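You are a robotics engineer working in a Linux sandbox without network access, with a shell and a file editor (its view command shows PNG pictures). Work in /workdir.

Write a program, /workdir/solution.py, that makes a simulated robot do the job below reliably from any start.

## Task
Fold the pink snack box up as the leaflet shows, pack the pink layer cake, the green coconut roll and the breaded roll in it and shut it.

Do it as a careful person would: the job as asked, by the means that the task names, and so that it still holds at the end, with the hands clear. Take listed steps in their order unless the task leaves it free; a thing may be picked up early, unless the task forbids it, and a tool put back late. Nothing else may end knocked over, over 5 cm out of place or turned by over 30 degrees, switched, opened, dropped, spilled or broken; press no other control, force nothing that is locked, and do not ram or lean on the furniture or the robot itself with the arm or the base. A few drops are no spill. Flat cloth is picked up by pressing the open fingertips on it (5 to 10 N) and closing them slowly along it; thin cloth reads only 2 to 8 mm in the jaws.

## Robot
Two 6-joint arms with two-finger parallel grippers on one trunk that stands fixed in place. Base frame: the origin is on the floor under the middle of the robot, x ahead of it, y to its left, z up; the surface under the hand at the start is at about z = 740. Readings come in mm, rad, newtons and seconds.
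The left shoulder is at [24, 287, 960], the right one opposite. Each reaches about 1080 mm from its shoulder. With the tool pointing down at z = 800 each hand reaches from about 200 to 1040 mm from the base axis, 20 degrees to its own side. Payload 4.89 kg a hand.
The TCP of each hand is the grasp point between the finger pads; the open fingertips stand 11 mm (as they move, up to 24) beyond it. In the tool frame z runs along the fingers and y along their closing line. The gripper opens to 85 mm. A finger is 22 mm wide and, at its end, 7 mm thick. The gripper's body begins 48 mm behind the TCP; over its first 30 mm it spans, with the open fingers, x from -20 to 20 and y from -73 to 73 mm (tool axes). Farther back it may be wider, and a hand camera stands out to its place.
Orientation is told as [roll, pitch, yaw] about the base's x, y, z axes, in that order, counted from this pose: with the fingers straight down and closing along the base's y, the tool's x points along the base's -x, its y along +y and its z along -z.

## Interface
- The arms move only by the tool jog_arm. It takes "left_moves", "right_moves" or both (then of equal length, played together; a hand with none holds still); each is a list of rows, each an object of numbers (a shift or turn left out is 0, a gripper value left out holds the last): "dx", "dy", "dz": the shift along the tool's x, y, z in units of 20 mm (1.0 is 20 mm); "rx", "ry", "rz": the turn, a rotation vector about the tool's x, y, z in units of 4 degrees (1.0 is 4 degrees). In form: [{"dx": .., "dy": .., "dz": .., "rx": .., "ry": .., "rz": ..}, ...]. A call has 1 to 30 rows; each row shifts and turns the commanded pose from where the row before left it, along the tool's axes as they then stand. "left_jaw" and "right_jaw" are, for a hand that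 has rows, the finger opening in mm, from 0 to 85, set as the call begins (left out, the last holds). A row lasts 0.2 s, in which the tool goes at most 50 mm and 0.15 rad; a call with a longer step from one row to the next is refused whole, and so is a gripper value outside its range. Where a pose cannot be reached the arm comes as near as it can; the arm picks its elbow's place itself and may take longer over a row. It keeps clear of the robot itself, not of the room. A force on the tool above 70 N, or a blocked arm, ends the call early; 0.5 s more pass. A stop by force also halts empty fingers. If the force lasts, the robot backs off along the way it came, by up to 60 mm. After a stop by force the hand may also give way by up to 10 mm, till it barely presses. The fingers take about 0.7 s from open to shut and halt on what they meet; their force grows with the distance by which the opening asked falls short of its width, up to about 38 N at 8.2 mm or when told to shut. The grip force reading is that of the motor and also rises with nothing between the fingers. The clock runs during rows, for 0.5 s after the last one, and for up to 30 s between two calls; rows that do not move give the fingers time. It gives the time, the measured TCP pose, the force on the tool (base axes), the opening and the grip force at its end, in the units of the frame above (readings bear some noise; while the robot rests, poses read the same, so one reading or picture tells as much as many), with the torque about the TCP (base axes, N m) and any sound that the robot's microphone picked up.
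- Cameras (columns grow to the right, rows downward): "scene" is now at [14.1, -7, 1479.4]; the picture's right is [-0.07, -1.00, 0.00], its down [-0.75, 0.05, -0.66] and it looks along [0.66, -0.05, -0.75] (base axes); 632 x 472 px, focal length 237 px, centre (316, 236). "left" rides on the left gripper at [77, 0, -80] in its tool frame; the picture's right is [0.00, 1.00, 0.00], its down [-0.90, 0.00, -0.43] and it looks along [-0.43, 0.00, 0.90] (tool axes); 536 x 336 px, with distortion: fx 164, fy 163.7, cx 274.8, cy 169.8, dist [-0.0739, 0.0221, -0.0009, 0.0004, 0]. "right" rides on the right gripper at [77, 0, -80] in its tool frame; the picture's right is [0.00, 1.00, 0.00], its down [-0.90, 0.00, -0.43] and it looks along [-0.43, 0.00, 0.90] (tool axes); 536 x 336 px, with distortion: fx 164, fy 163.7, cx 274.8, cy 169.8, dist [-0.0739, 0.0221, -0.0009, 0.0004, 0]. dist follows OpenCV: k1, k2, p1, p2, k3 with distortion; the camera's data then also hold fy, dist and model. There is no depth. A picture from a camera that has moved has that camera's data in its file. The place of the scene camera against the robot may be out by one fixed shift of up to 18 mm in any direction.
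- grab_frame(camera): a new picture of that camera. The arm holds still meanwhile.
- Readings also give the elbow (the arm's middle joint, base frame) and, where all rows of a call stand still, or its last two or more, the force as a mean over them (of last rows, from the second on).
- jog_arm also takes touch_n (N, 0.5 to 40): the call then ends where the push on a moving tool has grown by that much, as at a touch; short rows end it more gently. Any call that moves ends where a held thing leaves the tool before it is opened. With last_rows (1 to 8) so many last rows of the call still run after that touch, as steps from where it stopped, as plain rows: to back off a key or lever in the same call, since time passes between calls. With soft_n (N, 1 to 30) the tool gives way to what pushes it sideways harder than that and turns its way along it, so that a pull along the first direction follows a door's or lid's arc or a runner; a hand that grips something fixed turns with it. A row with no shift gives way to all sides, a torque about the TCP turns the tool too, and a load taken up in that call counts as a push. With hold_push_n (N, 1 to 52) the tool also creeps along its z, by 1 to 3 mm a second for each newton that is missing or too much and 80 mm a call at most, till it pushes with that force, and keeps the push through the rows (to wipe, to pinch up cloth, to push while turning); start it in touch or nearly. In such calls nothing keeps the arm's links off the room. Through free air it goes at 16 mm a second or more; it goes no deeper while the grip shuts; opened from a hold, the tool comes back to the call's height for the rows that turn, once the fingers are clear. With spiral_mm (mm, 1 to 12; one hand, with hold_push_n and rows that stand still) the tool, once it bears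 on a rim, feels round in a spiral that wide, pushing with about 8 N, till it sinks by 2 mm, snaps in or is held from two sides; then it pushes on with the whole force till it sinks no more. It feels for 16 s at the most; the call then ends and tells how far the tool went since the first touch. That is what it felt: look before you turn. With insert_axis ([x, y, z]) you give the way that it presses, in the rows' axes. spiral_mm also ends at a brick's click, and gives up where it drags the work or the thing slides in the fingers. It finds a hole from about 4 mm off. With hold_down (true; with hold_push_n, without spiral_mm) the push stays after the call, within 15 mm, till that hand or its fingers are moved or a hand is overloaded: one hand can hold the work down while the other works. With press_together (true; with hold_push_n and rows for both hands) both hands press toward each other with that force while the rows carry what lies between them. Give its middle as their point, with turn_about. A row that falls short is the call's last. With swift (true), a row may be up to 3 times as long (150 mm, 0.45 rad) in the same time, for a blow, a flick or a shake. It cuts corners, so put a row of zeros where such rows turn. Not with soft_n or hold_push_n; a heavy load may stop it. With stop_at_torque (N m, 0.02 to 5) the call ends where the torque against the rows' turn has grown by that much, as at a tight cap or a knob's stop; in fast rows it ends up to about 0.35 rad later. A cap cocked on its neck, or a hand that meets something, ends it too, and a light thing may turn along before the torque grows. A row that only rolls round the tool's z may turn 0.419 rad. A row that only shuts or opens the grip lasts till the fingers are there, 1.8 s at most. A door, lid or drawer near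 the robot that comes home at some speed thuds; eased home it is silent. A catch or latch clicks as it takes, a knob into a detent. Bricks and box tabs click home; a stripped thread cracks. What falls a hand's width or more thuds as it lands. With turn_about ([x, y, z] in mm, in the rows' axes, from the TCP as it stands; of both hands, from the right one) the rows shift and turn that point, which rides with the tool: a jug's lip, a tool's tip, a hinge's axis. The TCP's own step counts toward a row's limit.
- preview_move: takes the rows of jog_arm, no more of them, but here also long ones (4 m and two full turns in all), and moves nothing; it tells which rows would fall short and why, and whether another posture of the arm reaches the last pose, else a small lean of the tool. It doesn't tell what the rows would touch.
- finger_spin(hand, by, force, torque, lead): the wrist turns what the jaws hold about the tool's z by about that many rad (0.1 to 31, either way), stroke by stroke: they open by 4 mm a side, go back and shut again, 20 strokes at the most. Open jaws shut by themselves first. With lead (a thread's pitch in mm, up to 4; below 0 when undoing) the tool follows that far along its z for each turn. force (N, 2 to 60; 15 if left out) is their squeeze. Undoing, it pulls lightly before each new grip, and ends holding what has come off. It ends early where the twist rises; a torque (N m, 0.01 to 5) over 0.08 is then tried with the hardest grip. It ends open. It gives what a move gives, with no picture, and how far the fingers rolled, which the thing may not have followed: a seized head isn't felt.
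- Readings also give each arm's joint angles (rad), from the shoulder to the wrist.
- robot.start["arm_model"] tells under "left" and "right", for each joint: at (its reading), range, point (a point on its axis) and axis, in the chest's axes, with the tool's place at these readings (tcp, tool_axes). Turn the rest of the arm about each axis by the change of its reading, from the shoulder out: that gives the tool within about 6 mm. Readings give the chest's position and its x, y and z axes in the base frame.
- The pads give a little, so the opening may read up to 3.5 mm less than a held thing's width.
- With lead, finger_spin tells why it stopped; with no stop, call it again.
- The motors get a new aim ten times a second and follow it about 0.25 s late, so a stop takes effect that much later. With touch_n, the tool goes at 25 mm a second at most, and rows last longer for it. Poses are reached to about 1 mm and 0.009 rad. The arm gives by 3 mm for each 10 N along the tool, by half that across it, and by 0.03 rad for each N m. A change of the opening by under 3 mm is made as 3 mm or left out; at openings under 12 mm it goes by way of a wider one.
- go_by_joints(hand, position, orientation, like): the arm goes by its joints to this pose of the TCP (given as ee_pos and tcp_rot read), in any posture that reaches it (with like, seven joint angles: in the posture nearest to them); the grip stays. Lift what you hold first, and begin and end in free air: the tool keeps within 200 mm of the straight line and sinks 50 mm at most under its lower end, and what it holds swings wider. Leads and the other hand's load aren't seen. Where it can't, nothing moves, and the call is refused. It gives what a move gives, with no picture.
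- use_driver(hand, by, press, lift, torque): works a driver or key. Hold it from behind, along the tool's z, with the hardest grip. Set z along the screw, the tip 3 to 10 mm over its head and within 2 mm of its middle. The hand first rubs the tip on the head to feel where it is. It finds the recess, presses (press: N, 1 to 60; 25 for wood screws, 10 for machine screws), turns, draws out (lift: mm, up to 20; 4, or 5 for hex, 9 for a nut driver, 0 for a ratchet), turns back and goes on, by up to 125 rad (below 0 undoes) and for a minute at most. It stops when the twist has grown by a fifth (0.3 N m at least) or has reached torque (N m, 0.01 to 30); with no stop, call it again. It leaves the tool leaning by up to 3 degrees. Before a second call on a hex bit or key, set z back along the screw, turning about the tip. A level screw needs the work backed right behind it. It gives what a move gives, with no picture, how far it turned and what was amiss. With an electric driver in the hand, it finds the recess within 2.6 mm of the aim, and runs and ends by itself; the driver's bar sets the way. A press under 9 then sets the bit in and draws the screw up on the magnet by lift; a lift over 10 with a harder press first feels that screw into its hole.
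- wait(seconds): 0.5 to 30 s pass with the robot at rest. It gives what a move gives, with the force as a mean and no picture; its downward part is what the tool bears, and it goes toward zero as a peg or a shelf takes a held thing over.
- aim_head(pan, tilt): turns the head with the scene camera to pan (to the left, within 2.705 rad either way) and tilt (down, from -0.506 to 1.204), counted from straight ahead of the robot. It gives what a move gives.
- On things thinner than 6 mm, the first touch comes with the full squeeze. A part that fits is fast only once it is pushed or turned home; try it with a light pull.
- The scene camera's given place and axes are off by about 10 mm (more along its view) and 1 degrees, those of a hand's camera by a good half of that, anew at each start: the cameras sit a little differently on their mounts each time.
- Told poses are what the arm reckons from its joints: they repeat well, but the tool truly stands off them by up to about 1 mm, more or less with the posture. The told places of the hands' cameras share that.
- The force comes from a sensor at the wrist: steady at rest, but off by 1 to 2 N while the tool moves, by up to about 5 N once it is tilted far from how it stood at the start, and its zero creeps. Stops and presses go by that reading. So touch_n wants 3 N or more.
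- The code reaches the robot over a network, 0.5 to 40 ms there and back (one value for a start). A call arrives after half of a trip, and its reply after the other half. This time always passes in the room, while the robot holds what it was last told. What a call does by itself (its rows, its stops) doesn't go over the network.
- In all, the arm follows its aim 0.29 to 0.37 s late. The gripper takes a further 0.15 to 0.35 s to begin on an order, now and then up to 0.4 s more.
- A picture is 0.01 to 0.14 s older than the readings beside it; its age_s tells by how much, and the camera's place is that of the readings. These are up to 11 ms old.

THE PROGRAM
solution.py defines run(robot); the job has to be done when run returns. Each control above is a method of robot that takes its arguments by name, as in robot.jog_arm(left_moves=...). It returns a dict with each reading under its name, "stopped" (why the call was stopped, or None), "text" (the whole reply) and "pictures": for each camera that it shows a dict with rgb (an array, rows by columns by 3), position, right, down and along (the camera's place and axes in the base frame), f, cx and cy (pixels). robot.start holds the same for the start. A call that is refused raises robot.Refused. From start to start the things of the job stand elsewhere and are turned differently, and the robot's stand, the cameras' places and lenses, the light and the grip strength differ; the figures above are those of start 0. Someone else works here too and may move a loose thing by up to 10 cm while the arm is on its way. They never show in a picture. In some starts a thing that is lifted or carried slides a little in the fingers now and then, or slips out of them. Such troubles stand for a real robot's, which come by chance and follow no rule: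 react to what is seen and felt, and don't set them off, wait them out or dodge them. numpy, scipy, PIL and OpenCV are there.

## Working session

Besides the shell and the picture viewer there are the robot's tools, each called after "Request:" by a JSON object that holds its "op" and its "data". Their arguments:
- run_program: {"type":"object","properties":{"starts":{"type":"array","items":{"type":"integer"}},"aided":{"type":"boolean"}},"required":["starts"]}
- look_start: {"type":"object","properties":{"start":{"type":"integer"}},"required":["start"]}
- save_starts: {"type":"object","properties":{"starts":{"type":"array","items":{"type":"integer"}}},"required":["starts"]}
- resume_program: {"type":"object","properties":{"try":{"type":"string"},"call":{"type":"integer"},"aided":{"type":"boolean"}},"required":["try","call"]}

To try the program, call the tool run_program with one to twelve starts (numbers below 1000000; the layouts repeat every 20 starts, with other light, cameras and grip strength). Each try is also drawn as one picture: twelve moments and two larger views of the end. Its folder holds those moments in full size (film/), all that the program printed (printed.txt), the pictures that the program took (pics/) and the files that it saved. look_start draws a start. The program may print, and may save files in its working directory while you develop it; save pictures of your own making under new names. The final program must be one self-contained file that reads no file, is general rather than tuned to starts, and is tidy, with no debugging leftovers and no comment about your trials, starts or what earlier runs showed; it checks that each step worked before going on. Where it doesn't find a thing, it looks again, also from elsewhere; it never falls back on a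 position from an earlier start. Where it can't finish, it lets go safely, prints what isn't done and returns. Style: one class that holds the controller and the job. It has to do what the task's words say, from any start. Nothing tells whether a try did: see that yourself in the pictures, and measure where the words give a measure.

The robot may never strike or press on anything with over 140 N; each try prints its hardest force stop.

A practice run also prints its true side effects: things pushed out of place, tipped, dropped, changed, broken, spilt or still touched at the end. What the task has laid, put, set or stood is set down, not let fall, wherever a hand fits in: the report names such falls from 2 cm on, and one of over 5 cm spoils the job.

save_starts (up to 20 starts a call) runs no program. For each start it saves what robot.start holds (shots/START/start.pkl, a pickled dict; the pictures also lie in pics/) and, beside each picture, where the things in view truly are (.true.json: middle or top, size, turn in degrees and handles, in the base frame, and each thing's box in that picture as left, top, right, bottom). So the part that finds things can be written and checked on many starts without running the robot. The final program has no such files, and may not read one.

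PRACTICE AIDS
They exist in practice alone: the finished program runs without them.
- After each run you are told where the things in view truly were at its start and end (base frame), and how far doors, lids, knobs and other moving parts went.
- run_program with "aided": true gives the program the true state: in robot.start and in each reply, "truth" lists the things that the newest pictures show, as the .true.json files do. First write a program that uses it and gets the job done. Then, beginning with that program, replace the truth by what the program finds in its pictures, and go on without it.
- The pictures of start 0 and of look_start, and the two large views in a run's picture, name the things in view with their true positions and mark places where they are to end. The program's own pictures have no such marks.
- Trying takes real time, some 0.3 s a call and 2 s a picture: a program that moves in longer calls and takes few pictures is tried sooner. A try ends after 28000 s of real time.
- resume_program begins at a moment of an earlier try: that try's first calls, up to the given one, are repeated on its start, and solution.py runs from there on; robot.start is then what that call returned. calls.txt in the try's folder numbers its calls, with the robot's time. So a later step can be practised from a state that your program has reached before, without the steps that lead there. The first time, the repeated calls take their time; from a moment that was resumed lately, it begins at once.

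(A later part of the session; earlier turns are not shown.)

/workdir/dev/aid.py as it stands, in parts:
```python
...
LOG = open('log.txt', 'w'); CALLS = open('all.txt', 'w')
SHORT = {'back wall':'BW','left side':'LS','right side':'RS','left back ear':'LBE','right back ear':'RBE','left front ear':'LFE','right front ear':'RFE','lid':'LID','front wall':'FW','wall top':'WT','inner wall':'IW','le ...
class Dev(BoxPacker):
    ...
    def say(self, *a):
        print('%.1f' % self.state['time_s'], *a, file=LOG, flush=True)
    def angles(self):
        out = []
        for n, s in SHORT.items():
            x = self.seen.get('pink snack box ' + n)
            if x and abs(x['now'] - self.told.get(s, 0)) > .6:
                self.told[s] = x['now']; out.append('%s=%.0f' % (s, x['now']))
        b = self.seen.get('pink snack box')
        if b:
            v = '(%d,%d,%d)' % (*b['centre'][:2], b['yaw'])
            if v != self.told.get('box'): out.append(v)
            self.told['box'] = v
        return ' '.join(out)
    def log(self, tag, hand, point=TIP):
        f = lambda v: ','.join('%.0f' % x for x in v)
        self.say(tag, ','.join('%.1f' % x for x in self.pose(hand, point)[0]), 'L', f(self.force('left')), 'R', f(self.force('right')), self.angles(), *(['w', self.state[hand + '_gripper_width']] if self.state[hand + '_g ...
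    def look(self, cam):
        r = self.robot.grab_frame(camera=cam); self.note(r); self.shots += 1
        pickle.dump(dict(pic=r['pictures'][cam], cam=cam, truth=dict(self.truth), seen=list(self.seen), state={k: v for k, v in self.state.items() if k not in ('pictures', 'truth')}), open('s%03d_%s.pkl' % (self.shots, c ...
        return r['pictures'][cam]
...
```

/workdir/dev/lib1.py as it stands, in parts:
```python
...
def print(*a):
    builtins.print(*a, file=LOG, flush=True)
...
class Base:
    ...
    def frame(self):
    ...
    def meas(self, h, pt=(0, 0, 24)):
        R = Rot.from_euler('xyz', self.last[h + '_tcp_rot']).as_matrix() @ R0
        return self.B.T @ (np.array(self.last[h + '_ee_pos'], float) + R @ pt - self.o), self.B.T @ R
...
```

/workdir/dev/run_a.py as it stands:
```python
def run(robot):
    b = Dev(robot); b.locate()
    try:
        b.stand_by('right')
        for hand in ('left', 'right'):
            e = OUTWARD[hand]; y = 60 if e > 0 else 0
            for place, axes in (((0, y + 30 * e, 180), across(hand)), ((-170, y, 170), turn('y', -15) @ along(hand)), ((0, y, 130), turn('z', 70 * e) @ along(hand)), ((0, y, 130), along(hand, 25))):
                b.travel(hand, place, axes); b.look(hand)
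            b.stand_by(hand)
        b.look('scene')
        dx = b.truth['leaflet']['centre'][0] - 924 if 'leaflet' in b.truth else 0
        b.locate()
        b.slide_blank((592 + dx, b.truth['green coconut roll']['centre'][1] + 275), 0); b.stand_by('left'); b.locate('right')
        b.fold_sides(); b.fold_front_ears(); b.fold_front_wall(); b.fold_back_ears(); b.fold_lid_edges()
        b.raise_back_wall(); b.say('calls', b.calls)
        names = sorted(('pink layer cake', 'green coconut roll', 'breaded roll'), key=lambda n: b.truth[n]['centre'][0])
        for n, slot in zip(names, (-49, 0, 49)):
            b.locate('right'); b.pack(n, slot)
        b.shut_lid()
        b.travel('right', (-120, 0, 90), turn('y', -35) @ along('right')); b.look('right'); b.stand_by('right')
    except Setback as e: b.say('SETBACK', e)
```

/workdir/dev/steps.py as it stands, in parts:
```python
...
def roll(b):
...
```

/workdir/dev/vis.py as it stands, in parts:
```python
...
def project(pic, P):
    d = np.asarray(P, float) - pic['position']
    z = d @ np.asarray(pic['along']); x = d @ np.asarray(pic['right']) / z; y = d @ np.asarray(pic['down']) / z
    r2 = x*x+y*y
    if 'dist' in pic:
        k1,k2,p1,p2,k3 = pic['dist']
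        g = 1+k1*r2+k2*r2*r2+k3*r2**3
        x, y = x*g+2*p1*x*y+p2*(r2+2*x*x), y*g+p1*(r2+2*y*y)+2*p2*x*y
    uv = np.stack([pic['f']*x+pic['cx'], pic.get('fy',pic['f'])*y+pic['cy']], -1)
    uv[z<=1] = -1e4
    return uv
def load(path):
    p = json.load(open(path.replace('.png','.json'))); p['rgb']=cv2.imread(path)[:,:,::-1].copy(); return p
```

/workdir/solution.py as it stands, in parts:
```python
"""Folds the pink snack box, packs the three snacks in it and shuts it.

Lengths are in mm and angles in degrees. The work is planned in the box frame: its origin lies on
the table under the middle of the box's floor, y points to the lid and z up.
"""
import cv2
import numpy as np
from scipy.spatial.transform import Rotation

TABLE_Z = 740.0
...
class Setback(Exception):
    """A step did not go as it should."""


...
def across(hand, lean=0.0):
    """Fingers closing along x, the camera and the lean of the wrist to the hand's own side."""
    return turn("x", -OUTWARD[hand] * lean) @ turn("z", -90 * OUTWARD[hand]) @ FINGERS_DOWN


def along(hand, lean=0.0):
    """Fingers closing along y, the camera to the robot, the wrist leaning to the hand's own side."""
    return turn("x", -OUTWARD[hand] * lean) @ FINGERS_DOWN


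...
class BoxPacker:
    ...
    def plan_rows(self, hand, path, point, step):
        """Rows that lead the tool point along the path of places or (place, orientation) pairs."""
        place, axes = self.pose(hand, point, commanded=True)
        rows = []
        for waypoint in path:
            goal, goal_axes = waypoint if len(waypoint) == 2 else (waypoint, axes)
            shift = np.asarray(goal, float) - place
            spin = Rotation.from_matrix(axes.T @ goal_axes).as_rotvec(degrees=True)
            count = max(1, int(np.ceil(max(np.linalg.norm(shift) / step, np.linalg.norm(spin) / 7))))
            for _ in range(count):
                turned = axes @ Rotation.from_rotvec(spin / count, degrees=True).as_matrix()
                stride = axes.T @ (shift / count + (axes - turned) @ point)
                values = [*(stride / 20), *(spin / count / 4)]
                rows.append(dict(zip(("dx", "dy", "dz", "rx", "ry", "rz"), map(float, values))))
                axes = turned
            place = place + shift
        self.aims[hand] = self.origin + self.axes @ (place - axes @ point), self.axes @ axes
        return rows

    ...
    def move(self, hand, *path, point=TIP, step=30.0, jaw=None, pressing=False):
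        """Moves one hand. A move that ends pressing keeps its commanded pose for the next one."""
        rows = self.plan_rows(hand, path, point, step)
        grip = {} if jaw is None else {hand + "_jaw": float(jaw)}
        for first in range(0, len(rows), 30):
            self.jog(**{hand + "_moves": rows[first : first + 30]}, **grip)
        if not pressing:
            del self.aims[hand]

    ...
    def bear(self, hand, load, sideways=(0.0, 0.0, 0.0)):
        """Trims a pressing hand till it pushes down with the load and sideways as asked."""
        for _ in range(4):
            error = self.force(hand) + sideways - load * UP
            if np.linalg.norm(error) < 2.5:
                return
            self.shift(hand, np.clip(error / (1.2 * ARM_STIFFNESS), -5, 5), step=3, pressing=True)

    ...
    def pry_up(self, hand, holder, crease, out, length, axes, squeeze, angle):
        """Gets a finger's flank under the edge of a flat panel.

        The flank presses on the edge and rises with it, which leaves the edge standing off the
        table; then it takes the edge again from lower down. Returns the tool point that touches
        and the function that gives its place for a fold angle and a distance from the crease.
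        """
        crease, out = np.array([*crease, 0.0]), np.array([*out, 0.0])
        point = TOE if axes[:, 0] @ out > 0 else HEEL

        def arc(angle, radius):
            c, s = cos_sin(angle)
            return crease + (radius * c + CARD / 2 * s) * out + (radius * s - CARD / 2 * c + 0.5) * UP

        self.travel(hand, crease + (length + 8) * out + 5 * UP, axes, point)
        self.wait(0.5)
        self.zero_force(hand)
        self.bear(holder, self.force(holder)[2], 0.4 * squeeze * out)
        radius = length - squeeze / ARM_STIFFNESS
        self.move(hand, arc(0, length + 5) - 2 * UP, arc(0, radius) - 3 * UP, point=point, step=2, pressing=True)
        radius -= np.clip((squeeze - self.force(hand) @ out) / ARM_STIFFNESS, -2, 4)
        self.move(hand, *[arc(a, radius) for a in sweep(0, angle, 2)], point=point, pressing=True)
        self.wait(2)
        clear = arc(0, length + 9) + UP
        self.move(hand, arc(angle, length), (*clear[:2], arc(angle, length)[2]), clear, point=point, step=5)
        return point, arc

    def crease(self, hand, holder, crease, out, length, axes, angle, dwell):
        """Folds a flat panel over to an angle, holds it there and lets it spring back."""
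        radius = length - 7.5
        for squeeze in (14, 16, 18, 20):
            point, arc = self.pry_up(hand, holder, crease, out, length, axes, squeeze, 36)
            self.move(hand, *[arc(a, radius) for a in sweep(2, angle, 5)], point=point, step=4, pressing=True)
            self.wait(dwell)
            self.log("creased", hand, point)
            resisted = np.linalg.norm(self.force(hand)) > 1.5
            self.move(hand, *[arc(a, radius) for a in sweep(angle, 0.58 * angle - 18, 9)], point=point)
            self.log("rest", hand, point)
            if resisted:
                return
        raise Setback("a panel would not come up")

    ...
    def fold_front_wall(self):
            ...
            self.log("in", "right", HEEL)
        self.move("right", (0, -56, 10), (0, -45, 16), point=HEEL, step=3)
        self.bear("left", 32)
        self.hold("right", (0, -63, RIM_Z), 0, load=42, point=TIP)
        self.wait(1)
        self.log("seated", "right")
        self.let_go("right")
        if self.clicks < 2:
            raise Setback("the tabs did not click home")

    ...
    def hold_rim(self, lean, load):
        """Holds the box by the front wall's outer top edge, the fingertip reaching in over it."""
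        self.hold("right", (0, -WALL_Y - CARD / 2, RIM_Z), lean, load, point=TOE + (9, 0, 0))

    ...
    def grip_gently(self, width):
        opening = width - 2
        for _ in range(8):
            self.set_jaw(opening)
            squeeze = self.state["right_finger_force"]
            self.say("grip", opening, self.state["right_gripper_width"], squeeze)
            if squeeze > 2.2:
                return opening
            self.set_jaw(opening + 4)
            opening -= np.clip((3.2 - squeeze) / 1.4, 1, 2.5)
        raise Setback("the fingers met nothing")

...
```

```bash
cd /workdir; cp dev/core.py dev/core_aided.py; cp dev/aid.py dev/aid_old.py; cat > dev/core.py <<'E'
"""Folds the pink snack box, packs the three snacks in it and shuts it.

One hand holds the card down while the other folds it with shut fingers, far enough past square
to spring back upright. The hand cameras follow the work: a jointed model of the card is fitted
to its outline, which gives the box's place and the angles of its folds.

Lengths are in mm and angles in degrees. The work is planned in the box frame: its origin lies on
the table under the middle of the box's floor, y points to the lid and z up.
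"""
from collections import namedtuple

import cv2
import numpy as np
from scipy.optimize import least_squares
from scipy.spatial.transform import Rotation

TABLE_Z = 740.0
UP = np.array([0.0, 0.0, 1.0])

# The card: its thickness, the places of its creases and the lengths of its panels.
CARD = 3.0
SIDE_X, WALL_Y, EAR_Y, WING_X, TAB_X = 86.6, 66.6, 63.2, 82.1, 47.0
WALL, WALL_TOP, INNER_WALL, LID, FLAP = 50.0, 6.8, 48.0, 123.2, 42.5
LID_Y, FLAP_Y, RIM_Z = WALL_Y + WALL, WALL_Y + WALL + LID, WALL + CARD
SIDES = {"far": 1, "near": -1}

# Colours, as they look once a camera is balanced on the card.
CARD_RGB = np.array([148.0, 105.0, 109.0])
TABLE_HUE = np.array([0.36, 0.34, 0.30])
Snack = namedtuple("Snack", "name length width hue")
SNACKS = (
    Snack("pink layer cake", 66, 32, (0.53, 0.20, 0.27)),
    Snack("green coconut roll", 72, 30, (0.31, 0.52, 0.17)),
    Snack("breaded roll", 70, 32, (0.51, 0.34, 0.15)),
)

# The hands. Points of the shut fingertips in the tool frame: the middle, the corner on the
# camera's side (heel) and the corner opposite (toe).
TIP = np.array([0.0, 0.0, 24.0])
HEEL = np.array([11.0, 0.0, 24.0])
TOE = np.array([-11.0, 0.0, 24.0])
FINGERS_DOWN = np.diag([-1.0, 1.0, -1.0])
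ARM_STIFFNESS = 2.4  # N/mm
OUTWARD = {"left": 1, "right": -1}
OTHER = {"left": "right", "right": "left"}

Panel = namedtuple("Panel", "parent crease out outline")
View = namedtuple("View", "place axes lens rgb hue tint pink")


class Setback(Exception):
    """A step did not go as it should."""


# ---------------------------------------------------------------------- geometry


def cos_sin(angle):
    return np.cos(np.radians(angle)), np.sin(np.radians(angle))


def rotation(vector):
    return cv2.Rodrigues(np.radians(vector))[0]


def turn(axis, angle):
    return rotation(np.eye(3)["xyz".index(axis)] * angle)


def sweep(first, last, step):
    return np.linspace(first, last, int(np.ceil(np.linalg.norm(last - first) / step)) + 1)


def across(hand, lean=0.0):
    """Fingers closing along x, the camera and the lean of the wrist to the hand's own side."""
    return turn("x", -OUTWARD[hand] * lean) @ turn("z", -90 * OUTWARD[hand]) @ FINGERS_DOWN


def along(hand, lean=0.0):
    """Fingers closing along y, the camera to the robot, the wrist leaning to the hand's own side."""
    return turn("x", -OUTWARD[hand] * lean) @ FINGERS_DOWN


def on_lid(wall, lid, radius):
    """The place on the lid's outside at a distance from its crease, for these two fold angles."""
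    crease = (0, WALL_Y, CARD / 2) + turn("x", wall) @ (0, WALL, 0)
    return crease + turn("x", wall + lid) @ (0, radius, -CARD / 2)


def lay_out_blank():
    """The panels of the flat blank, each after the one that it hangs on."""
    panels = {}

    def add(name, parent, crease, out, corners):
        corners = np.array([(x, y, 0.0) for x, y in corners])
        outline = np.vstack([sweep(a, b, 4)[:-1] for a, b in zip(corners, np.roll(corners, -1, axis=0))])
        out = np.array([*out, 0.0])
        panels[name] = Panel(parent, crease * out, out, outline)

    def add_strip(name, parent, end, crease, length, half_width, taper=0.0):
        half = [(half_width, end * crease), (half_width - taper, end * (crease + length))]
        add(name, parent, crease, (0, end), half + [(-x, y) for x, y in reversed(half)])

    add_strip("floor", None, 1, -WALL_Y, 2 * WALL_Y, SIDE_X)
    add_strip("front wall", "floor", -1, WALL_Y, WALL, SIDE_X)
    add_strip("wall top", "front wall", -1, LID_Y, WALL_TOP, WING_X)
    add_strip("inner wall", "wall top", -1, LID_Y + WALL_TOP, INNER_WALL, WING_X, taper=2)
    add_strip("back wall", "floor", 1, WALL_Y, WALL, SIDE_X)
    add_strip("lid", "back wall", 1, LID_Y, LID, WING_X)
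    add_strip("flap", "lid", 1, FLAP_Y, FLAP, 78, taper=14)
    for name, side in SIDES.items():
        wall = [(SIDE_X, -EAR_Y), (SIDE_X + WALL, -EAR_Y), (SIDE_X + WALL, EAR_Y), (SIDE_X, EAR_Y)]
        add(name + " side", "floor", SIDE_X, (side, 0), np.multiply(wall, (side, 1)))
        for ear_name, end, tip in ((" front ear", -1, 121.7), (" back ear", 1, 119.2)):
            ear = [(88.5, EAR_Y), (135.5, EAR_Y), (135.5, tip - 20), (131, tip - 9), (123, tip), (88.5, tip)]
            add(name + ear_name, name + " side", EAR_Y, (0, end), np.multiply(ear, (side, end)))
        wing = [(0, 123), (16, 132), (31, 148), (FLAP, 169), (FLAP, 216), (0, 231)]
        add(name + " wing", "lid", WING_X, (side, 0), np.add(wing, (WING_X, 0)) * (side, 1))
    return panels


PANELS = lay_out_blank()


def box_outlines(spot, folds, eye):
    """The outlines of the panels' faces that are turned to the eye, in the base frame."""
    frames = {None: (np.array([*spot[:2], TABLE_Z + CARD / 2]), turn("z", spot[2]))}
    outlines = []
    for name, panel in PANELS.items():
        origin, axes = frames[panel.parent]
        if folds[name]:
            fold = rotation(np.array([panel.out[1], -panel.out[0], 0]) * folds[name])
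            origin, axes = origin + axes @ (panel.crease - fold @ panel.crease), axes @ fold
        frames[name] = origin, axes
        face = np.sign((eye - origin) @ axes[:, 2]) * CARD / 2
        outlines.append(origin + (panel.outline + face * UP) @ axes.T)
    return outlines


# ---------------------------------------------------------------------- pictures


def make_view(picture, balance):
    """A picture with its maps; "pink" is 1 on the card, -1 off it and 0 where it is too dark to tell."""
    rgb = cv2.GaussianBlur((picture["rgb"] * balance).astype(np.float32), (0, 0), 0.7)
    brightness = rgb.sum(axis=2) + 1
    tint = rgb @ np.float32([1.0, -2.5, 1.5])
    pink = np.clip((tint / brightness - 0.045) / 0.04, -1, 1) * np.clip((brightness - 110) / 50, 0, 1)
    axes = np.column_stack([picture["right"], picture["down"], picture["along"]])
    return View(np.array(picture["position"], float), axes, picture, rgb, rgb / brightness[..., None], tint, pink)


def remounted(view, mount):
    """The view with its camera shifted and turned on its mount."""
    return view._replace(place=view.place + view.axes @ mount[:3], axes=view.axes @ rotation(mount[3:]))


def to_pixels(view, points):
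    local = (points - view.place) @ view.axes
    depth = np.maximum(local[..., 2], 1.0)
    x, y = np.clip(local[..., 0] / depth, -4, 4), np.clip(local[..., 1] / depth, -4, 4)
    k1, k2, p1, p2, k3 = view.lens["dist"]
    r2 = np.minimum(x * x + y * y, 5.0)
    gain = 1 + r2 * (k1 + r2 * (k2 + r2 * k3))
    column = view.lens["f"] * (x * gain + 2 * p1 * x * y + p2 * (r2 + 2 * x * x)) + view.lens["cx"]
    row = view.lens["fy"] * (y * gain + 2 * p2 * x * y + p1 * (r2 + 2 * y * y)) + view.lens["cy"]
    return np.stack([column, row], axis=-1)


def sample(image, pixels):
    return cv2.remap(image, pixels.astype(np.float32), None, cv2.INTER_LINEAR)


def fill(shape, polygons):
    mask = np.zeros(shape, np.uint8)
    for polygon in polygons:
        cv2.fillPoly(mask, [np.round(polygon * 16).astype(np.int32)], 1, shift=4)
    return mask.astype(np.float32)


def stencil_mean(chart, outlines, angle, pitch):
    """For each cell of a chart, the chart's mean inside the outlines when they are turned and laid there."""
    polygons = [outline[:, :2] @ turn("z", angle)[:2, :2].T / pitch for outline in outlines]
    half = int(np.abs(np.vstack(polygons)).max()) + 2
    stencil = fill((2 * half + 1, 2 * half + 1), [polygon + half for polygon in polygons])
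    return cv2.filter2D(chart, -1, stencil / stencil.sum(), borderType=cv2.BORDER_CONSTANT)


def silhouette(view, spot, folds):
    return fill(view.pink.shape, [to_pixels(view, outline) for outline in box_outlines(spot, folds, view.place)])


def overlap(view, spot, folds):
    return float((view.pink * silhouette(view, spot, folds)).sum())


def match_edges(view, spot, folds, span):
    """Seeks the card's edge within so many pixels of each point on the model's silhouette.

    Returns the numbers of the points that found one, the pixels found and the silhouette's normals.
    """
    polygons = [to_pixels(view, outline) for outline in box_outlines(spot, folds, view.place)]
    normals = []
    for polygon in polygons:
        tangent = np.roll(polygon, -1, axis=0) - np.roll(polygon, 1, axis=0)
        winding = np.sign(cv2.contourArea(polygon.astype(np.float32), oriented=True))
        normals.append(winding * tangent[:, ::-1] * (1, -1) / (np.linalg.norm(tangent, axis=1)[:, None] + 1e-9))
    pixels, normals = np.vstack(polygons), np.vstack(normals)
    offsets = np.arange(-span - 3, span + 3.1, 0.5)
    probes = pixels[:, None] + offsets[:, None] * normals[:, None]
    tint, pink = sample(view.tint, probes), sample(view.pink, probes)
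    offsets, drop = offsets[6:-6], np.maximum(tint[:, 4:-8] - tint[:, 8:-4], 0)
    edge = drop * (pink[:, :-12] > 0.4) * (pink[:, 12:] < -0.4)
    weights = drop**3 * (np.abs(offsets - offsets[edge.argmax(axis=1), None]) <= 1.5) + 1e-9
    found = pixels + normals * (weights @ offsets / weights.sum(axis=1))[:, None]
    outermost = sample(fill(view.pink.shape, polygons), (pixels + 2.5 * normals)[None])[0] < 0.2
    chosen = np.flatnonzero(outermost & (edge.max(axis=1) > 10))
    return chosen, found[chosen], normals[chosen]


def fit_edges(views, spot, folds, loose=(), free_mount=False):
    """Fits the box's spot, its loose folds and perhaps the camera's mount to the card's edges.

    Returns these three and the number of edge points that agree with them.
    """
    guess = np.array([*spot, *[folds[name] for name in loose], *np.zeros(6 * free_mount)], float)
    leeway = np.array([50, 50, 20] + [6] * len(loose) + [6, 6, 8, 1, 1, 1] * free_mount)

    def unpack(values):
        return values[:3], {**folds, **dict(zip(loose, values[3:]))}, values[-6:] if free_mount else np.zeros(6)

    def misfit(values, matches):
        spot, folds, mount = unpack(values)
        gaps = [(values - guess) / leeway]
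        for view, (chosen, found, normals) in zip(views, matches):
            points = np.vstack(box_outlines(spot, folds, view.place))[chosen]
            gaps.append(((to_pixels(remounted(view, mount), points) - found) * normals).sum(axis=1))
        return np.concatenate(gaps)

    values = guess
    for span in (14, 8, 4, 3):
        spot, folds, mount = unpack(values)
        matches = [match_edges(remounted(view, mount), spot, folds, span) for view in views]
        result = least_squares(misfit, values, args=(matches,), loss="cauchy", f_scale=span / 5, ftol=1e-4)
        values = result.x
    return *unpack(values), int((np.abs(result.fun[len(guess) :]) < 1.2).sum())


def snack_map(view, snack):
    """How strongly each pixel shows the snack's colour."""
    way = snack.hue - TABLE_HUE
    off = view.hue - TABLE_HUE
    share = off @ way / (way @ way)
    stray = np.linalg.norm(off - share[..., None] * way, axis=2) / np.linalg.norm(way)
    return (np.clip(2 * (share - stray) - 0.7, 0, 1) * view.rgb.sum(axis=2) / 260).astype(np.float32)


class BoxPacker:
    def __init__(self, robot):
        self.robot = robot
        self.state = robot.start
        self.aims = {}  # commanded poses of the hands that press on something
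        self.tare = {hand: np.zeros(3) for hand in OUTWARD}
        self.mounts = {hand: np.zeros(6) for hand in OUTWARD}
        self.balance = {hand: np.ones(3) for hand in OUTWARD}
        self.spot = np.zeros(3)  # x, y and turn of the box in the base frame
        self.work_spot = None
        self.folds = dict.fromkeys(PANELS, 0.0)
        self.loose = ()  # the folds that are being worked on
        self.snack_places = {}  # where the snacks were last seen, in the base frame
        self.holder = None
        self.clicks = 0
        self.setbacks = 0

    @property
    def origin(self):
        return np.array([*self.spot[:2], TABLE_Z])

    @property
    def axes(self):
        return turn("z", self.spot[2])

    def to_base(self, places):
        return self.origin + np.asarray(places) @ self.axes.T

    def to_box(self, places):
        return (places - self.origin) @ self.axes

    # ------------------------------------------------------------------ moving

    def pose(self, hand, point=TIP, commanded=False):
        """Place of a tool point and orientation of the hand."""
        if commanded and hand in self.aims:
            tcp, axes = self.aims[hand]
        else:
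            tcp = np.array(self.state[hand + "_ee_pos"], float)
            axes = Rotation.from_euler("xyz", self.state[hand + "_tcp_rot"]).as_matrix() @ FINGERS_DOWN
        return self.to_box(tcp + axes @ point), self.axes.T @ axes

    def force(self, hand):
        return self.axes.T @ (np.array(self.state[hand + "_force"]) - self.tare[hand])

    def zero_force(self, hand):
        self.tare[hand] = np.array(self.state[hand + "_force"], float)

    def plan_rows(self, hand, path, point, step):
        """Rows that lead the tool point along the path of places or (place, orientation) pairs."""
        place, axes = self.pose(hand, point, commanded=True)
        rows = []
        for waypoint in path:
            goal, goal_axes = waypoint if len(waypoint) == 2 else (waypoint, axes)
            shift = np.asarray(goal, float) - place
            spin = Rotation.from_matrix(axes.T @ goal_axes).as_rotvec(degrees=True)
            count = max(1, int(np.ceil(max(np.linalg.norm(shift) / step, np.linalg.norm(spin) / 7))))
            for _ in range(count):
                turned = axes @ rotation(spin / count)
                stride = axes.T @ (shift / count + (axes - turned) @ point)
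                values = [*(stride / 20), *(spin / count / 4)]
                rows.append(dict(zip(("dx", "dy", "dz", "rx", "ry", "rz"), map(float, values))))
                axes = turned
            place = place + shift
        self.aims[hand] = self.to_base(place - axes @ point), self.axes @ axes
        return rows

    def take_reply(self, reply):
        self.state = reply
        self.clicks += sum(line.count("click") for line in reply["text"].splitlines() if line.startswith("heard"))

    def jog(self, **order):
        try:
            self.take_reply(self.robot.jog_arm(**order))
            trouble = self.state["stopped"]
        except self.robot.Refused as refusal:
            trouble = f"a move was refused: {refusal}"
        if trouble:
            self.aims.clear()
            raise Setback(trouble)

    def move(self, hand, *path, point=TIP, step=30.0, pressing=False, **options):
        """Moves one hand. A move that ends pressing keeps its commanded pose for the next one."""
        rows = self.plan_rows(hand, path, point, step)
        for first in range(0, len(rows), 30):
            self.jog(**{hand + "_moves": rows[first : first + 30]}, **options)
        if not pressing:
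            del self.aims[hand]

    def shift(self, hand, by, **options):
        self.move(hand, self.pose(hand, commanded=True)[0] + by, **options)

    def wait(self, seconds):
        self.take_reply(self.robot.wait(seconds=seconds))

    def travel(self, hand, place, axes, point=TIP, jaw=0.0, height=100.0, **descent):
        """Goes up, over and down to a place; the fingers change only once they are up."""
        here, height = self.pose(hand, point)[0], max(height, place[2])
        if here[2] < height - 3:
            self.move(hand, (*here[:2], height), point=point)
        self.move(hand, ((*place[:2], height), axes), point=point, **{hand + "_jaw": float(jaw)})
        if place[2] < height:
            self.move(hand, (place, axes), point=point, step=20, **descent)

    def stand_by(self, hand):
        self.travel(hand, (0, 290, 170) if hand == "left" else (0, -170, 130), across(hand, 12))

    def bear(self, hand, load, sideways=(0.0, 0.0, 0.0)):
        """Trims a pressing hand till it pushes down with the load and sideways as asked."""
        for _ in range(4):
            error = self.force(hand) + sideways - load * UP
            if np.linalg.norm(error) < 2.5:
                return
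            self.shift(hand, np.clip(error / (1.2 * ARM_STIFFNESS), -5, 5), step=3, pressing=True)

    def press_on(self, hand, place, lean, load, point):
        """Comes down on a place with shut fingers and presses it against the table."""
        self.travel(hand, place + 4 * UP, across(hand, lean), point, touch_n=8)
        self.zero_force(hand)
        self.move(hand, place - 0.6 * load / ARM_STIFFNESS * UP, point=point, step=3, pressing=True)
        self.bear(hand, load)

    def ease_off(self, hand):
        self.move(hand, self.pose(hand)[0], self.pose(hand)[0] + 8 * UP, step=4)

    def let_go(self):
        """Takes both hands off the work, the one that holds it last."""
        last, self.holder = self.holder or "left", None
        for hand in (OTHER[last], last):
            if hand in self.aims:
                self.ease_off(hand)
            self.stand_by(hand)

    # ------------------------------------------------------------------ looking

    def look(self, hand):
        picture = self.robot.grab_frame(camera=hand)["pictures"][hand]
        return remounted(make_view(picture, self.balance[hand]), self.mounts[hand])

    def chart(self, view, image, middle, span, pitch):
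        """One of a view's maps redrawn on the level plane round a place, and the places of its cells."""
        steps = np.arange(-span, span + 1, pitch)
        cells = middle + np.dstack([*np.meshgrid(steps, steps), np.zeros((len(steps), len(steps)))])
        return sample(image, to_pixels(view, self.to_base(cells))), cells

    def search_box(self, view):
        """The spot where the box's shape covers the most pink, and how well it covers there."""
        eye = self.to_box(view.place)
        outlines = [self.to_box(outline) for outline in box_outlines(self.spot, self.folds, view.place)]
        shadows = [eye + (outline - eye) * eye[2] / np.maximum(eye[2] - outline[:, 2:], 80) for outline in outlines]
        chart, cells = self.chart(view, view.pink, np.zeros(3), 480, 4)
        angles = np.arange(-60, 61, 3)
        cover = np.array([stencil_mean(chart, shadows, angle, 4) for angle in angles])
        best, row, column = np.unravel_index(cover.argmax(), cover.shape)
        return np.array([*self.to_base(cells[row, column])[:2], self.spot[2] + angles[best]]), cover.max()

    def fit_box(self, view):
        """Brings the box's spot and loose folds up to date; tells whether the view bears them out."""
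        fits = []
        for spot in (self.spot, self.search_box(view)[0]):
            folds = self.folds
            fits.append(fit_edges([view], spot, folds, self.loose))
            for name in self.loose * 2:
                trials = [{**folds, name: angle} for angle in (folds[name], *range(0, 110, 6))]
                folds = max(trials, key=lambda trial: overlap(view, spot, trial))
            if folds != self.folds:
                fits.append(fit_edges([view], spot, folds, self.loose))
        spot, folds, _, agreeing = max(fits, key=lambda fit: overlap(view, *fit[:2]) + 5 * fit[3])
        inside = view.pink[silhouette(view, spot, folds) > 0]
        if agreeing < 40 or inside.sum() < 0.8 * np.abs(inside).sum():
            return False
        self.spot, self.folds = spot, folds
        return True

    def locate(self, hand):
        """Looks at the box from the hand's end of it, from higher up if need be."""
        if hand == "right":
            lookout = np.array([0, -70, 125])
        else:
            lookout = np.array([0, 185, 160] if self.lid_is_flat() else [0, 290, 170])
        for aside, higher in ((0, 0), (0, 0), (-60, 60), (0, 0), (40, 130), (0, 0)):
            self.travel(hand, lookout + (aside, 0, higher), across(hand, 15))
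            before = self.spot
            if self.fit_box(self.look(hand)) and np.abs(self.spot - before).max() < 20:
                return
        raise Setback("the box is not to be seen")

    def lid_is_flat(self):
        return "lid" not in self.loose and not self.folds["lid"]

    def find_blank(self):
        for y in (100, -50, 250):
            self.spot = np.array([620.0, y, 0.0])
            self.travel("left", (0, 0, 260), along("left"))
            self.spot, cover = self.search_box(self.look("left"))
            if cover > 0.55:
                return
        raise Setback("the flat box is not to be seen")

    def calibrate(self, hand):
        """Learns a camera's colours and its seat on its mount from several views of the flat blank."""
        self.stand_by(OTHER[hand])
        middle = np.array([0, 30 + 30 * OUTWARD[hand], 130])
        views = []
        for axes in (across(hand), along(hand, 25), turn("z", 70 * OUTWARD[hand]) @ along(hand), along(hand, -10)):
            self.travel(hand, middle, axes)
            views.append(self.look(hand))
        spot = self.search_box(views[-1])[0]
        card = np.vstack([view.rgb[silhouette(view, spot, self.folds) * view.pink > 0.5] for view in views])
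        if len(card) < 10000:
            raise Setback("the flat box is not where it was")
        self.balance[hand] = self.balance[hand] * CARD_RGB / np.median(card, axis=0)
        views = [make_view(view.lens, self.balance[hand]) for view in views]
        spot, _, mount, agreeing = fit_edges(views, spot, self.folds, free_mount=True)
        if agreeing < 100 * len(views):
            raise Setback("the views of the flat box do not agree")
        self.spot, self.mounts[hand] = spot, mount

    def find_table_edge(self):
        """The x of the table's brown near edge beside the box, and the edge's turn."""
        square = self.axes.T
        self.travel("left", square @ (-260, 60, 150), square @ turn("y", -15) @ along("left"))
        view = self.look("left")
        brown = np.clip(view.hue @ np.float32([0, 1, -1]), 0, 0.15) * (view.pink < 0)
        steps, angles = np.arange(-320.0, 0), np.arange(-10, 11)
        cells = np.dstack(np.broadcast_arrays(steps, np.arange(-250.0, 250, 4)[:, None], 0))
        lines = [sample(brown, to_pixels(view, self.origin + cells @ turn("z", a).T)).mean(axis=0) for a in angles]
        drops = np.array(lines)[:, :-6] - np.array(lines)[:, 6:]
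        best, step = np.unravel_index(drops.argmax(), drops.shape)
        if drops.max() < 0.02:
            raise Setback("the table's edge is not to be seen")
        return self.spot[0] + steps[step + 3], angles[best]

    def spot_snack(self, view, snack, near, span):
        """The snack's place and turn, if it lies within the span of a place at its own height."""
        chart, cells = self.chart(view, snack_map(view, snack), near, span + 50, 1.5)
        body = np.array([(-1, -1), (1, -1), (1, 1), (-1, 1)]) * (snack.width / 2, snack.length / 2)
        flank = body * (0.15, 0.9) + (snack.width / 2 + 6, 0)
        angles = np.arange(-118, 61, 3)
        contrast = []
        for angle in angles:
            inside, *flanks = [stencil_mean(chart, [shape], angle, 1.5) for shape in (body, flank, -flank)]
            contrast.append((inside - np.maximum(*flanks)) * (np.abs(cells - near).max(axis=2) <= span))
        best, row, column = np.unravel_index(np.argmax(contrast), np.shape(contrast))
        self.contrast = np.max(contrast)
        if np.max(contrast) < 0.17:
            return None
        self.snack_places[snack] = self.to_base(cells[row, column])
        return cells[row, column], angles[best]

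    def find_snack(self, snack):
        """Looks down on the place where the snack was last seen, then all round."""
        around = [(0, -280), (0, -120), (0, 0), (120, -280), (-120, -280), (0, -430), (120, -100)]
        places = [self.axes.T @ (x, y, 0) for x, y in around]
        if snack in self.snack_places:
            places.insert(0, self.to_box(self.snack_places[snack]))
        for x, y, _ in places:
            self.travel("right", (x, min(y + 60, 20), 125), across("right"), jaw=50)
            found = self.spot_snack(self.look("right"), snack, (x, y, 18), 130)
            if found:
                return found
        raise Setback(f"the {snack.name} is not to be seen")

    def survey(self):
        """Finds the things and picks a spot near the table's edge with room for the hands all round."""
        self.find_blank()
        self.calibrate("left")
        edge, angle = self.find_table_edge()
        self.calibrate("right")
        for snack in SNACKS:
            self.find_snack(snack)
        dish = np.median([place[1] for place in self.snack_places.values()])
        self.work_spot = np.array([edge + 105, dish + 275, angle])

    # ------------------------------------------------------------------ folding

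    def slide_to_work_spot(self):
        """Slides the box along the table under both hands."""
        places = {"left": np.array([30.0, 170.0, CARD]), "right": np.array([0.0, -10.0, CARD])}
        for limits in ((16, 16, 6), (7, 7, 3), (10, 10, 4), (16, 16, 6)):
            if np.all(np.abs(self.work_spot - self.spot) < limits):
                return
            for hand, place in places.items():
                self.press_on(hand, place, 0, 8, TIP)
            shift, spin = self.to_box((*self.work_spot[:2], TABLE_Z)), self.work_spot[2] - self.spot[2]
            order = {}
            for hand in places:
                place, axes = self.pose(hand, commanded=True)
                turns = [(share, turn("z", share * spin)) for share in sweep(0, 1.1, 0.045)]
                path = [(share * shift + turned @ place, turned @ axes) for share, turned in turns]
                order[hand + "_moves"] = self.plan_rows(hand, path, TIP, 45)
            self.jog(**order)
            for hand in places:
                self.ease_off(hand)
            self.stand_by("left")
            self.locate("right")
        raise Setback("the box would not slide")

    def hold_down(self, hand, y, lean, load):
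        """Has one hand hold the card against the table and the other look where it then lies."""
        place = np.array([0, y, CARD])
        for _ in range(4):
            if self.holder == hand and np.linalg.norm(self.pose(hand, HEEL)[0] - place) < 8:
                self.bear(hand, load)
                return
            self.let_go()
            self.locate("right")
            self.slide_to_work_spot()
            self.press_on(hand, place, lean, load, HEEL)
            self.holder = hand
            self.locate(OTHER[hand])
        raise Setback("the box would not be held")

    def hold_rim(self, lean, load):
        """Holds the box by the front wall's outer top edge, the fingertip reaching in over it."""
        place, point = np.array([0, -WALL_Y - CARD / 2, RIM_Z]), TOE + (9, 0, 0)
        self.let_go()
        self.locate("right")
        self.press_on("right", place, lean, load, point)
        self.holder = "right"
        self.locate("left")
        if np.linalg.norm(self.pose("right", point)[0] - place) > 8:
            raise Setback("the finger is not on the box's rim")

    def expect(self, folds):
        """Notes the angles at which the folds now in hand should come to rest."""
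        self.loose = tuple(folds)
        self.folds = {**self.folds, **folds}

    def check_fold(self, hand, name, least):
        self.locate(hand)
        if self.folds[name] < least:
            raise Setback(f"the {name} stands at {self.folds[name]:.0f} degrees")

    def pry_up(self, hand, crease, out, length, axes, angle):
        """Gets a finger's flank under the edge of a flat panel.

        The flank presses on the edge and rises with it, which leaves the edge standing off the
        table; then it takes the edge again from lower down. Returns the tool point that touches
        and the function that gives its place for a fold angle and a distance from the crease.
        """
        point = TOE if axes[:, 0] @ out > 0 else HEEL

        def arc(angle, radius):
            c, s = cos_sin(angle)
            return crease + (radius * c + CARD / 2 * s) * out + (radius * s - CARD / 2 * c + 0.5) * UP

        # Each new go presses harder, and every other one stays above a table edge that may be in the way.
        squeeze, level = 14 + 1.5 * self.setbacks, (1.2 if self.setbacks % 2 else -3) * UP
        self.travel(hand, crease + (length + 8) * out + 5 * UP, axes, point)
        self.wait(0.5)
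        self.zero_force(hand)
        self.bear(self.holder, self.force(self.holder)[2], 0.4 * squeeze * out)
        radius = length - squeeze / ARM_STIFFNESS
        self.move(hand, arc(0, length + 5) + level + UP, arc(0, radius) + level, point=point, step=2, pressing=True)
        radius -= np.clip((squeeze - self.force(hand) @ out) / ARM_STIFFNESS, -2, 4)
        self.move(hand, *[arc(a, radius) for a in sweep(2, angle, 2)], point=point, pressing=True)
        self.wait(2)
        self.log("pried", hand, point)
        clear = arc(0, length + 9) + UP
        self.move(hand, arc(angle, length), (*clear[:2], arc(angle, length)[2]), clear, point=point, step=5)
        return point, arc

    def fold_panel(self, hand, name, offset, length, angle, dwell):
        """Folds a flat panel over to an angle, holds it there and lets it spring back."""
        panel, rest, radius = PANELS[name], 0.58 * angle, length - 7.5
        axes = along(hand) if panel.out[0] else across(hand)
        self.expect({name: rest})
        self.travel(hand, 60 * panel.out * (1, 0, 0) + (0, 300 if hand == "left" else -100, 110), axes)
        point, arc = self.pry_up(hand, panel.crease + (0, offset, 0), panel.out, length, axes, 36)
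        self.move(hand, *[arc(a, radius) for a in sweep(2, angle, 5)], point=point, step=4, pressing=True)
        self.wait(dwell)
        self.log("creased", hand, point)
        self.move(hand, *[arc(a, radius) for a in sweep(angle, rest - 18, 9)], point=point)
        self.travel(hand, 60 * panel.out * (1, 0, 0) + (0, 300 if hand == "left" else -100, 110), axes)
        self.check_fold(hand, name, rest - 12)

    def fold_side(self, side):
        self.hold_down("left", 15, 40, 32)
        self.fold_panel("right", side + " side", -12, WALL, 153, 8)

    def sweep_ear(self, hand, side, angle):
        """Sweeps the ear on the hand's end of a standing side round its crease."""

        def place(a):
            c, s = cos_sin(a)
            off = CARD / 2 + 10.5 * abs(c) + 11 * abs(s)
            return SIDES[side] * (SIDE_X - 36 * s + off * c), OUTWARD[hand] * (EAR_Y + 36 * c + off * s), 12

        self.travel(hand, place(-30), across(hand))
        self.move(hand, *map(place, sweep(-15, angle, 7)), pressing=True)
        self.wait(5)
        self.log("ear", hand)
        self.move(hand, *map(place, sweep(angle, 0.58 * angle - 14, 9)))

    def fold_front_ear(self, side):
        """Folds the ear in, then pushes its side square so that the front wall can roll over both."""
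        self.hold_down("left", 15, 40, 32)
        self.expect({side + " front ear": 90, side + " side": 89})
        self.sweep_ear("right", side, 156)
        square_up = ((120, -90), (120, -50), (SIDE_X + 11, -50), (120, -50))
        self.move("right", *[(SIDES[side] * x, y, 30) for x, y in square_up], step=8)
        self.check_fold("right", side + " front ear", 40)

    def fold_front_wall(self):
        """Stands the front wall up and rolls its inner half over the ears, down into the box."""
        self.hold_down("left", 15, 40, 32)
        self.expect({"front wall": 90, "wall top": 90, "inner wall": 90})
        self.clicks = 0
        panel, length = PANELS["front wall"], WALL + WALL_TOP + INNER_WALL
        _, arc = self.pry_up("right", panel.crease, panel.out, length, across("right"), 32)
        rise = [arc(a, length - np.interp(a, [0, 30, 72], [6.5, 8, 14])) for a in sweep(1, 72, 3)]
        self.move("right", *rise, (0, -89, 70), (0, -83, 42), (0, -67, 42), point=TOE, step=5, pressing=True)
        self.wait(3)
        self.log("raised", "right", TOE)

        def place(dip, radius):
            return (0, -63, 54) + turn("x", -dip) @ (0, radius, CARD / 2)

        self.move("right", *[place(dip, 42) for dip in sweep(-95, -40, 6)], point=TOE, step=5, pressing=True)
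        for dip in (-20, -4):
            self.move("right", place(dip, 40), point=TOE, step=3, pressing=True)
        self.log("level", "right", TOE)
        for dip, radius in ((-3, 42), (5, 41), (15, 41), (30, 43), (50, 48), (62, 50)):
            self.move("right", place(dip, radius), point=HEEL, step=2, pressing=True)
            self.log("dip%d" % dip, "right", HEEL)
        self.tuck_tabs(0)
        self.check_fold("right", "front wall", 80)

    def tuck_tabs(self, x):
        """Pushes the inner wall's foot up to the slots and presses the wall down into them."""
        self.bear("left", 40, (0, 8, 0))
        for y, z in ((-46, 8), (-54, 8), (-60, 11), (-65, 19), (-65, 5)):
            self.move("right", (x, y, z), point=HEEL, step=2, pressing=True)
            self.log("in", "right", HEEL)
        self.move("right", (x, -56, 10), (x, -45, 16), point=HEEL, step=3)
        self.bear("left", 32)
        self.press_on("right", np.array([x, -63, RIM_Z]), 0, 42, TIP)
        self.wait(1)
        self.log("seated", "right")
        self.ease_off("right")

    def lock_front_wall(self):
        """Goes over the tabs again unless both have been heard to click."""
        for x in (0, TAB_X, -TAB_X):
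            if self.clicks < 2:
                self.hold_down("left", 15, 40, 32)
                self.travel("right", (x, -32, 8), across("right"), HEEL, touch_n=10)
                self.tuck_tabs(x)
        if self.clicks < 2:
            raise Setback("the tabs did not click home")
        self.folds.update({name: 90 for name in PANELS if self.folds[name]})
        self.loose = ()

    def fold_back_ear(self, side):
        self.hold_down("right", 0, 35, 20)
        self.expect({side + " back ear": 95})
        self.sweep_ear("left", side, 160)
        self.check_fold("left", side + " back ear", 40)

    def fold_wing(self, side):
        self.hold_down("right", 160, 36, 32)
        self.fold_panel("left", side + " wing", 200, FLAP, 160, 6)

    def fold_flap(self):
        """Creases the flap only part of the way: its spring against the front wall keeps the lid shut."""
        self.hold_down("right", 160, 36, 32)
        self.fold_panel("left", "flap", 0, FLAP, 113, 2)

    def lift_lid(self):
        """Hooks a finger under the slanting flap and bends the lid up enough to reach beneath it."""
        self.hold_rim(20, 22)
        self.expect({"lid": 16})

        def arc(angle, radius):
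            return (0, LID_Y, CARD / 2) + turn("x", angle) @ (0, radius, 7.5)

        self.travel("left", arc(0, LID + 27), across("left", 22), TOE)
        rise = [arc(a, LID - 1 - self.setbacks) for a in sweep(0, 40, 2)]
        self.move("left", *rise, point=TOE, step=7, pressing=True)
        self.wait(5)
        self.log("lifted", "left", TOE)
        self.move("left", *[arc(a, LID + 36 - a) for a in sweep(36, 8, 4)], (0, 290, 30), point=TOE)
        self.check_fold("left", "lid", 11)

    def raise_back_wall(self):
        """Swings the lid up till the back wall stands, then lets it lean back out of the way."""
        if self.holder != "right":
            self.hold_rim(20, 22)
        self.expect({"back wall": 45, "lid": 20})
        flank = turn("x", 55) @ (0, 25, 0)
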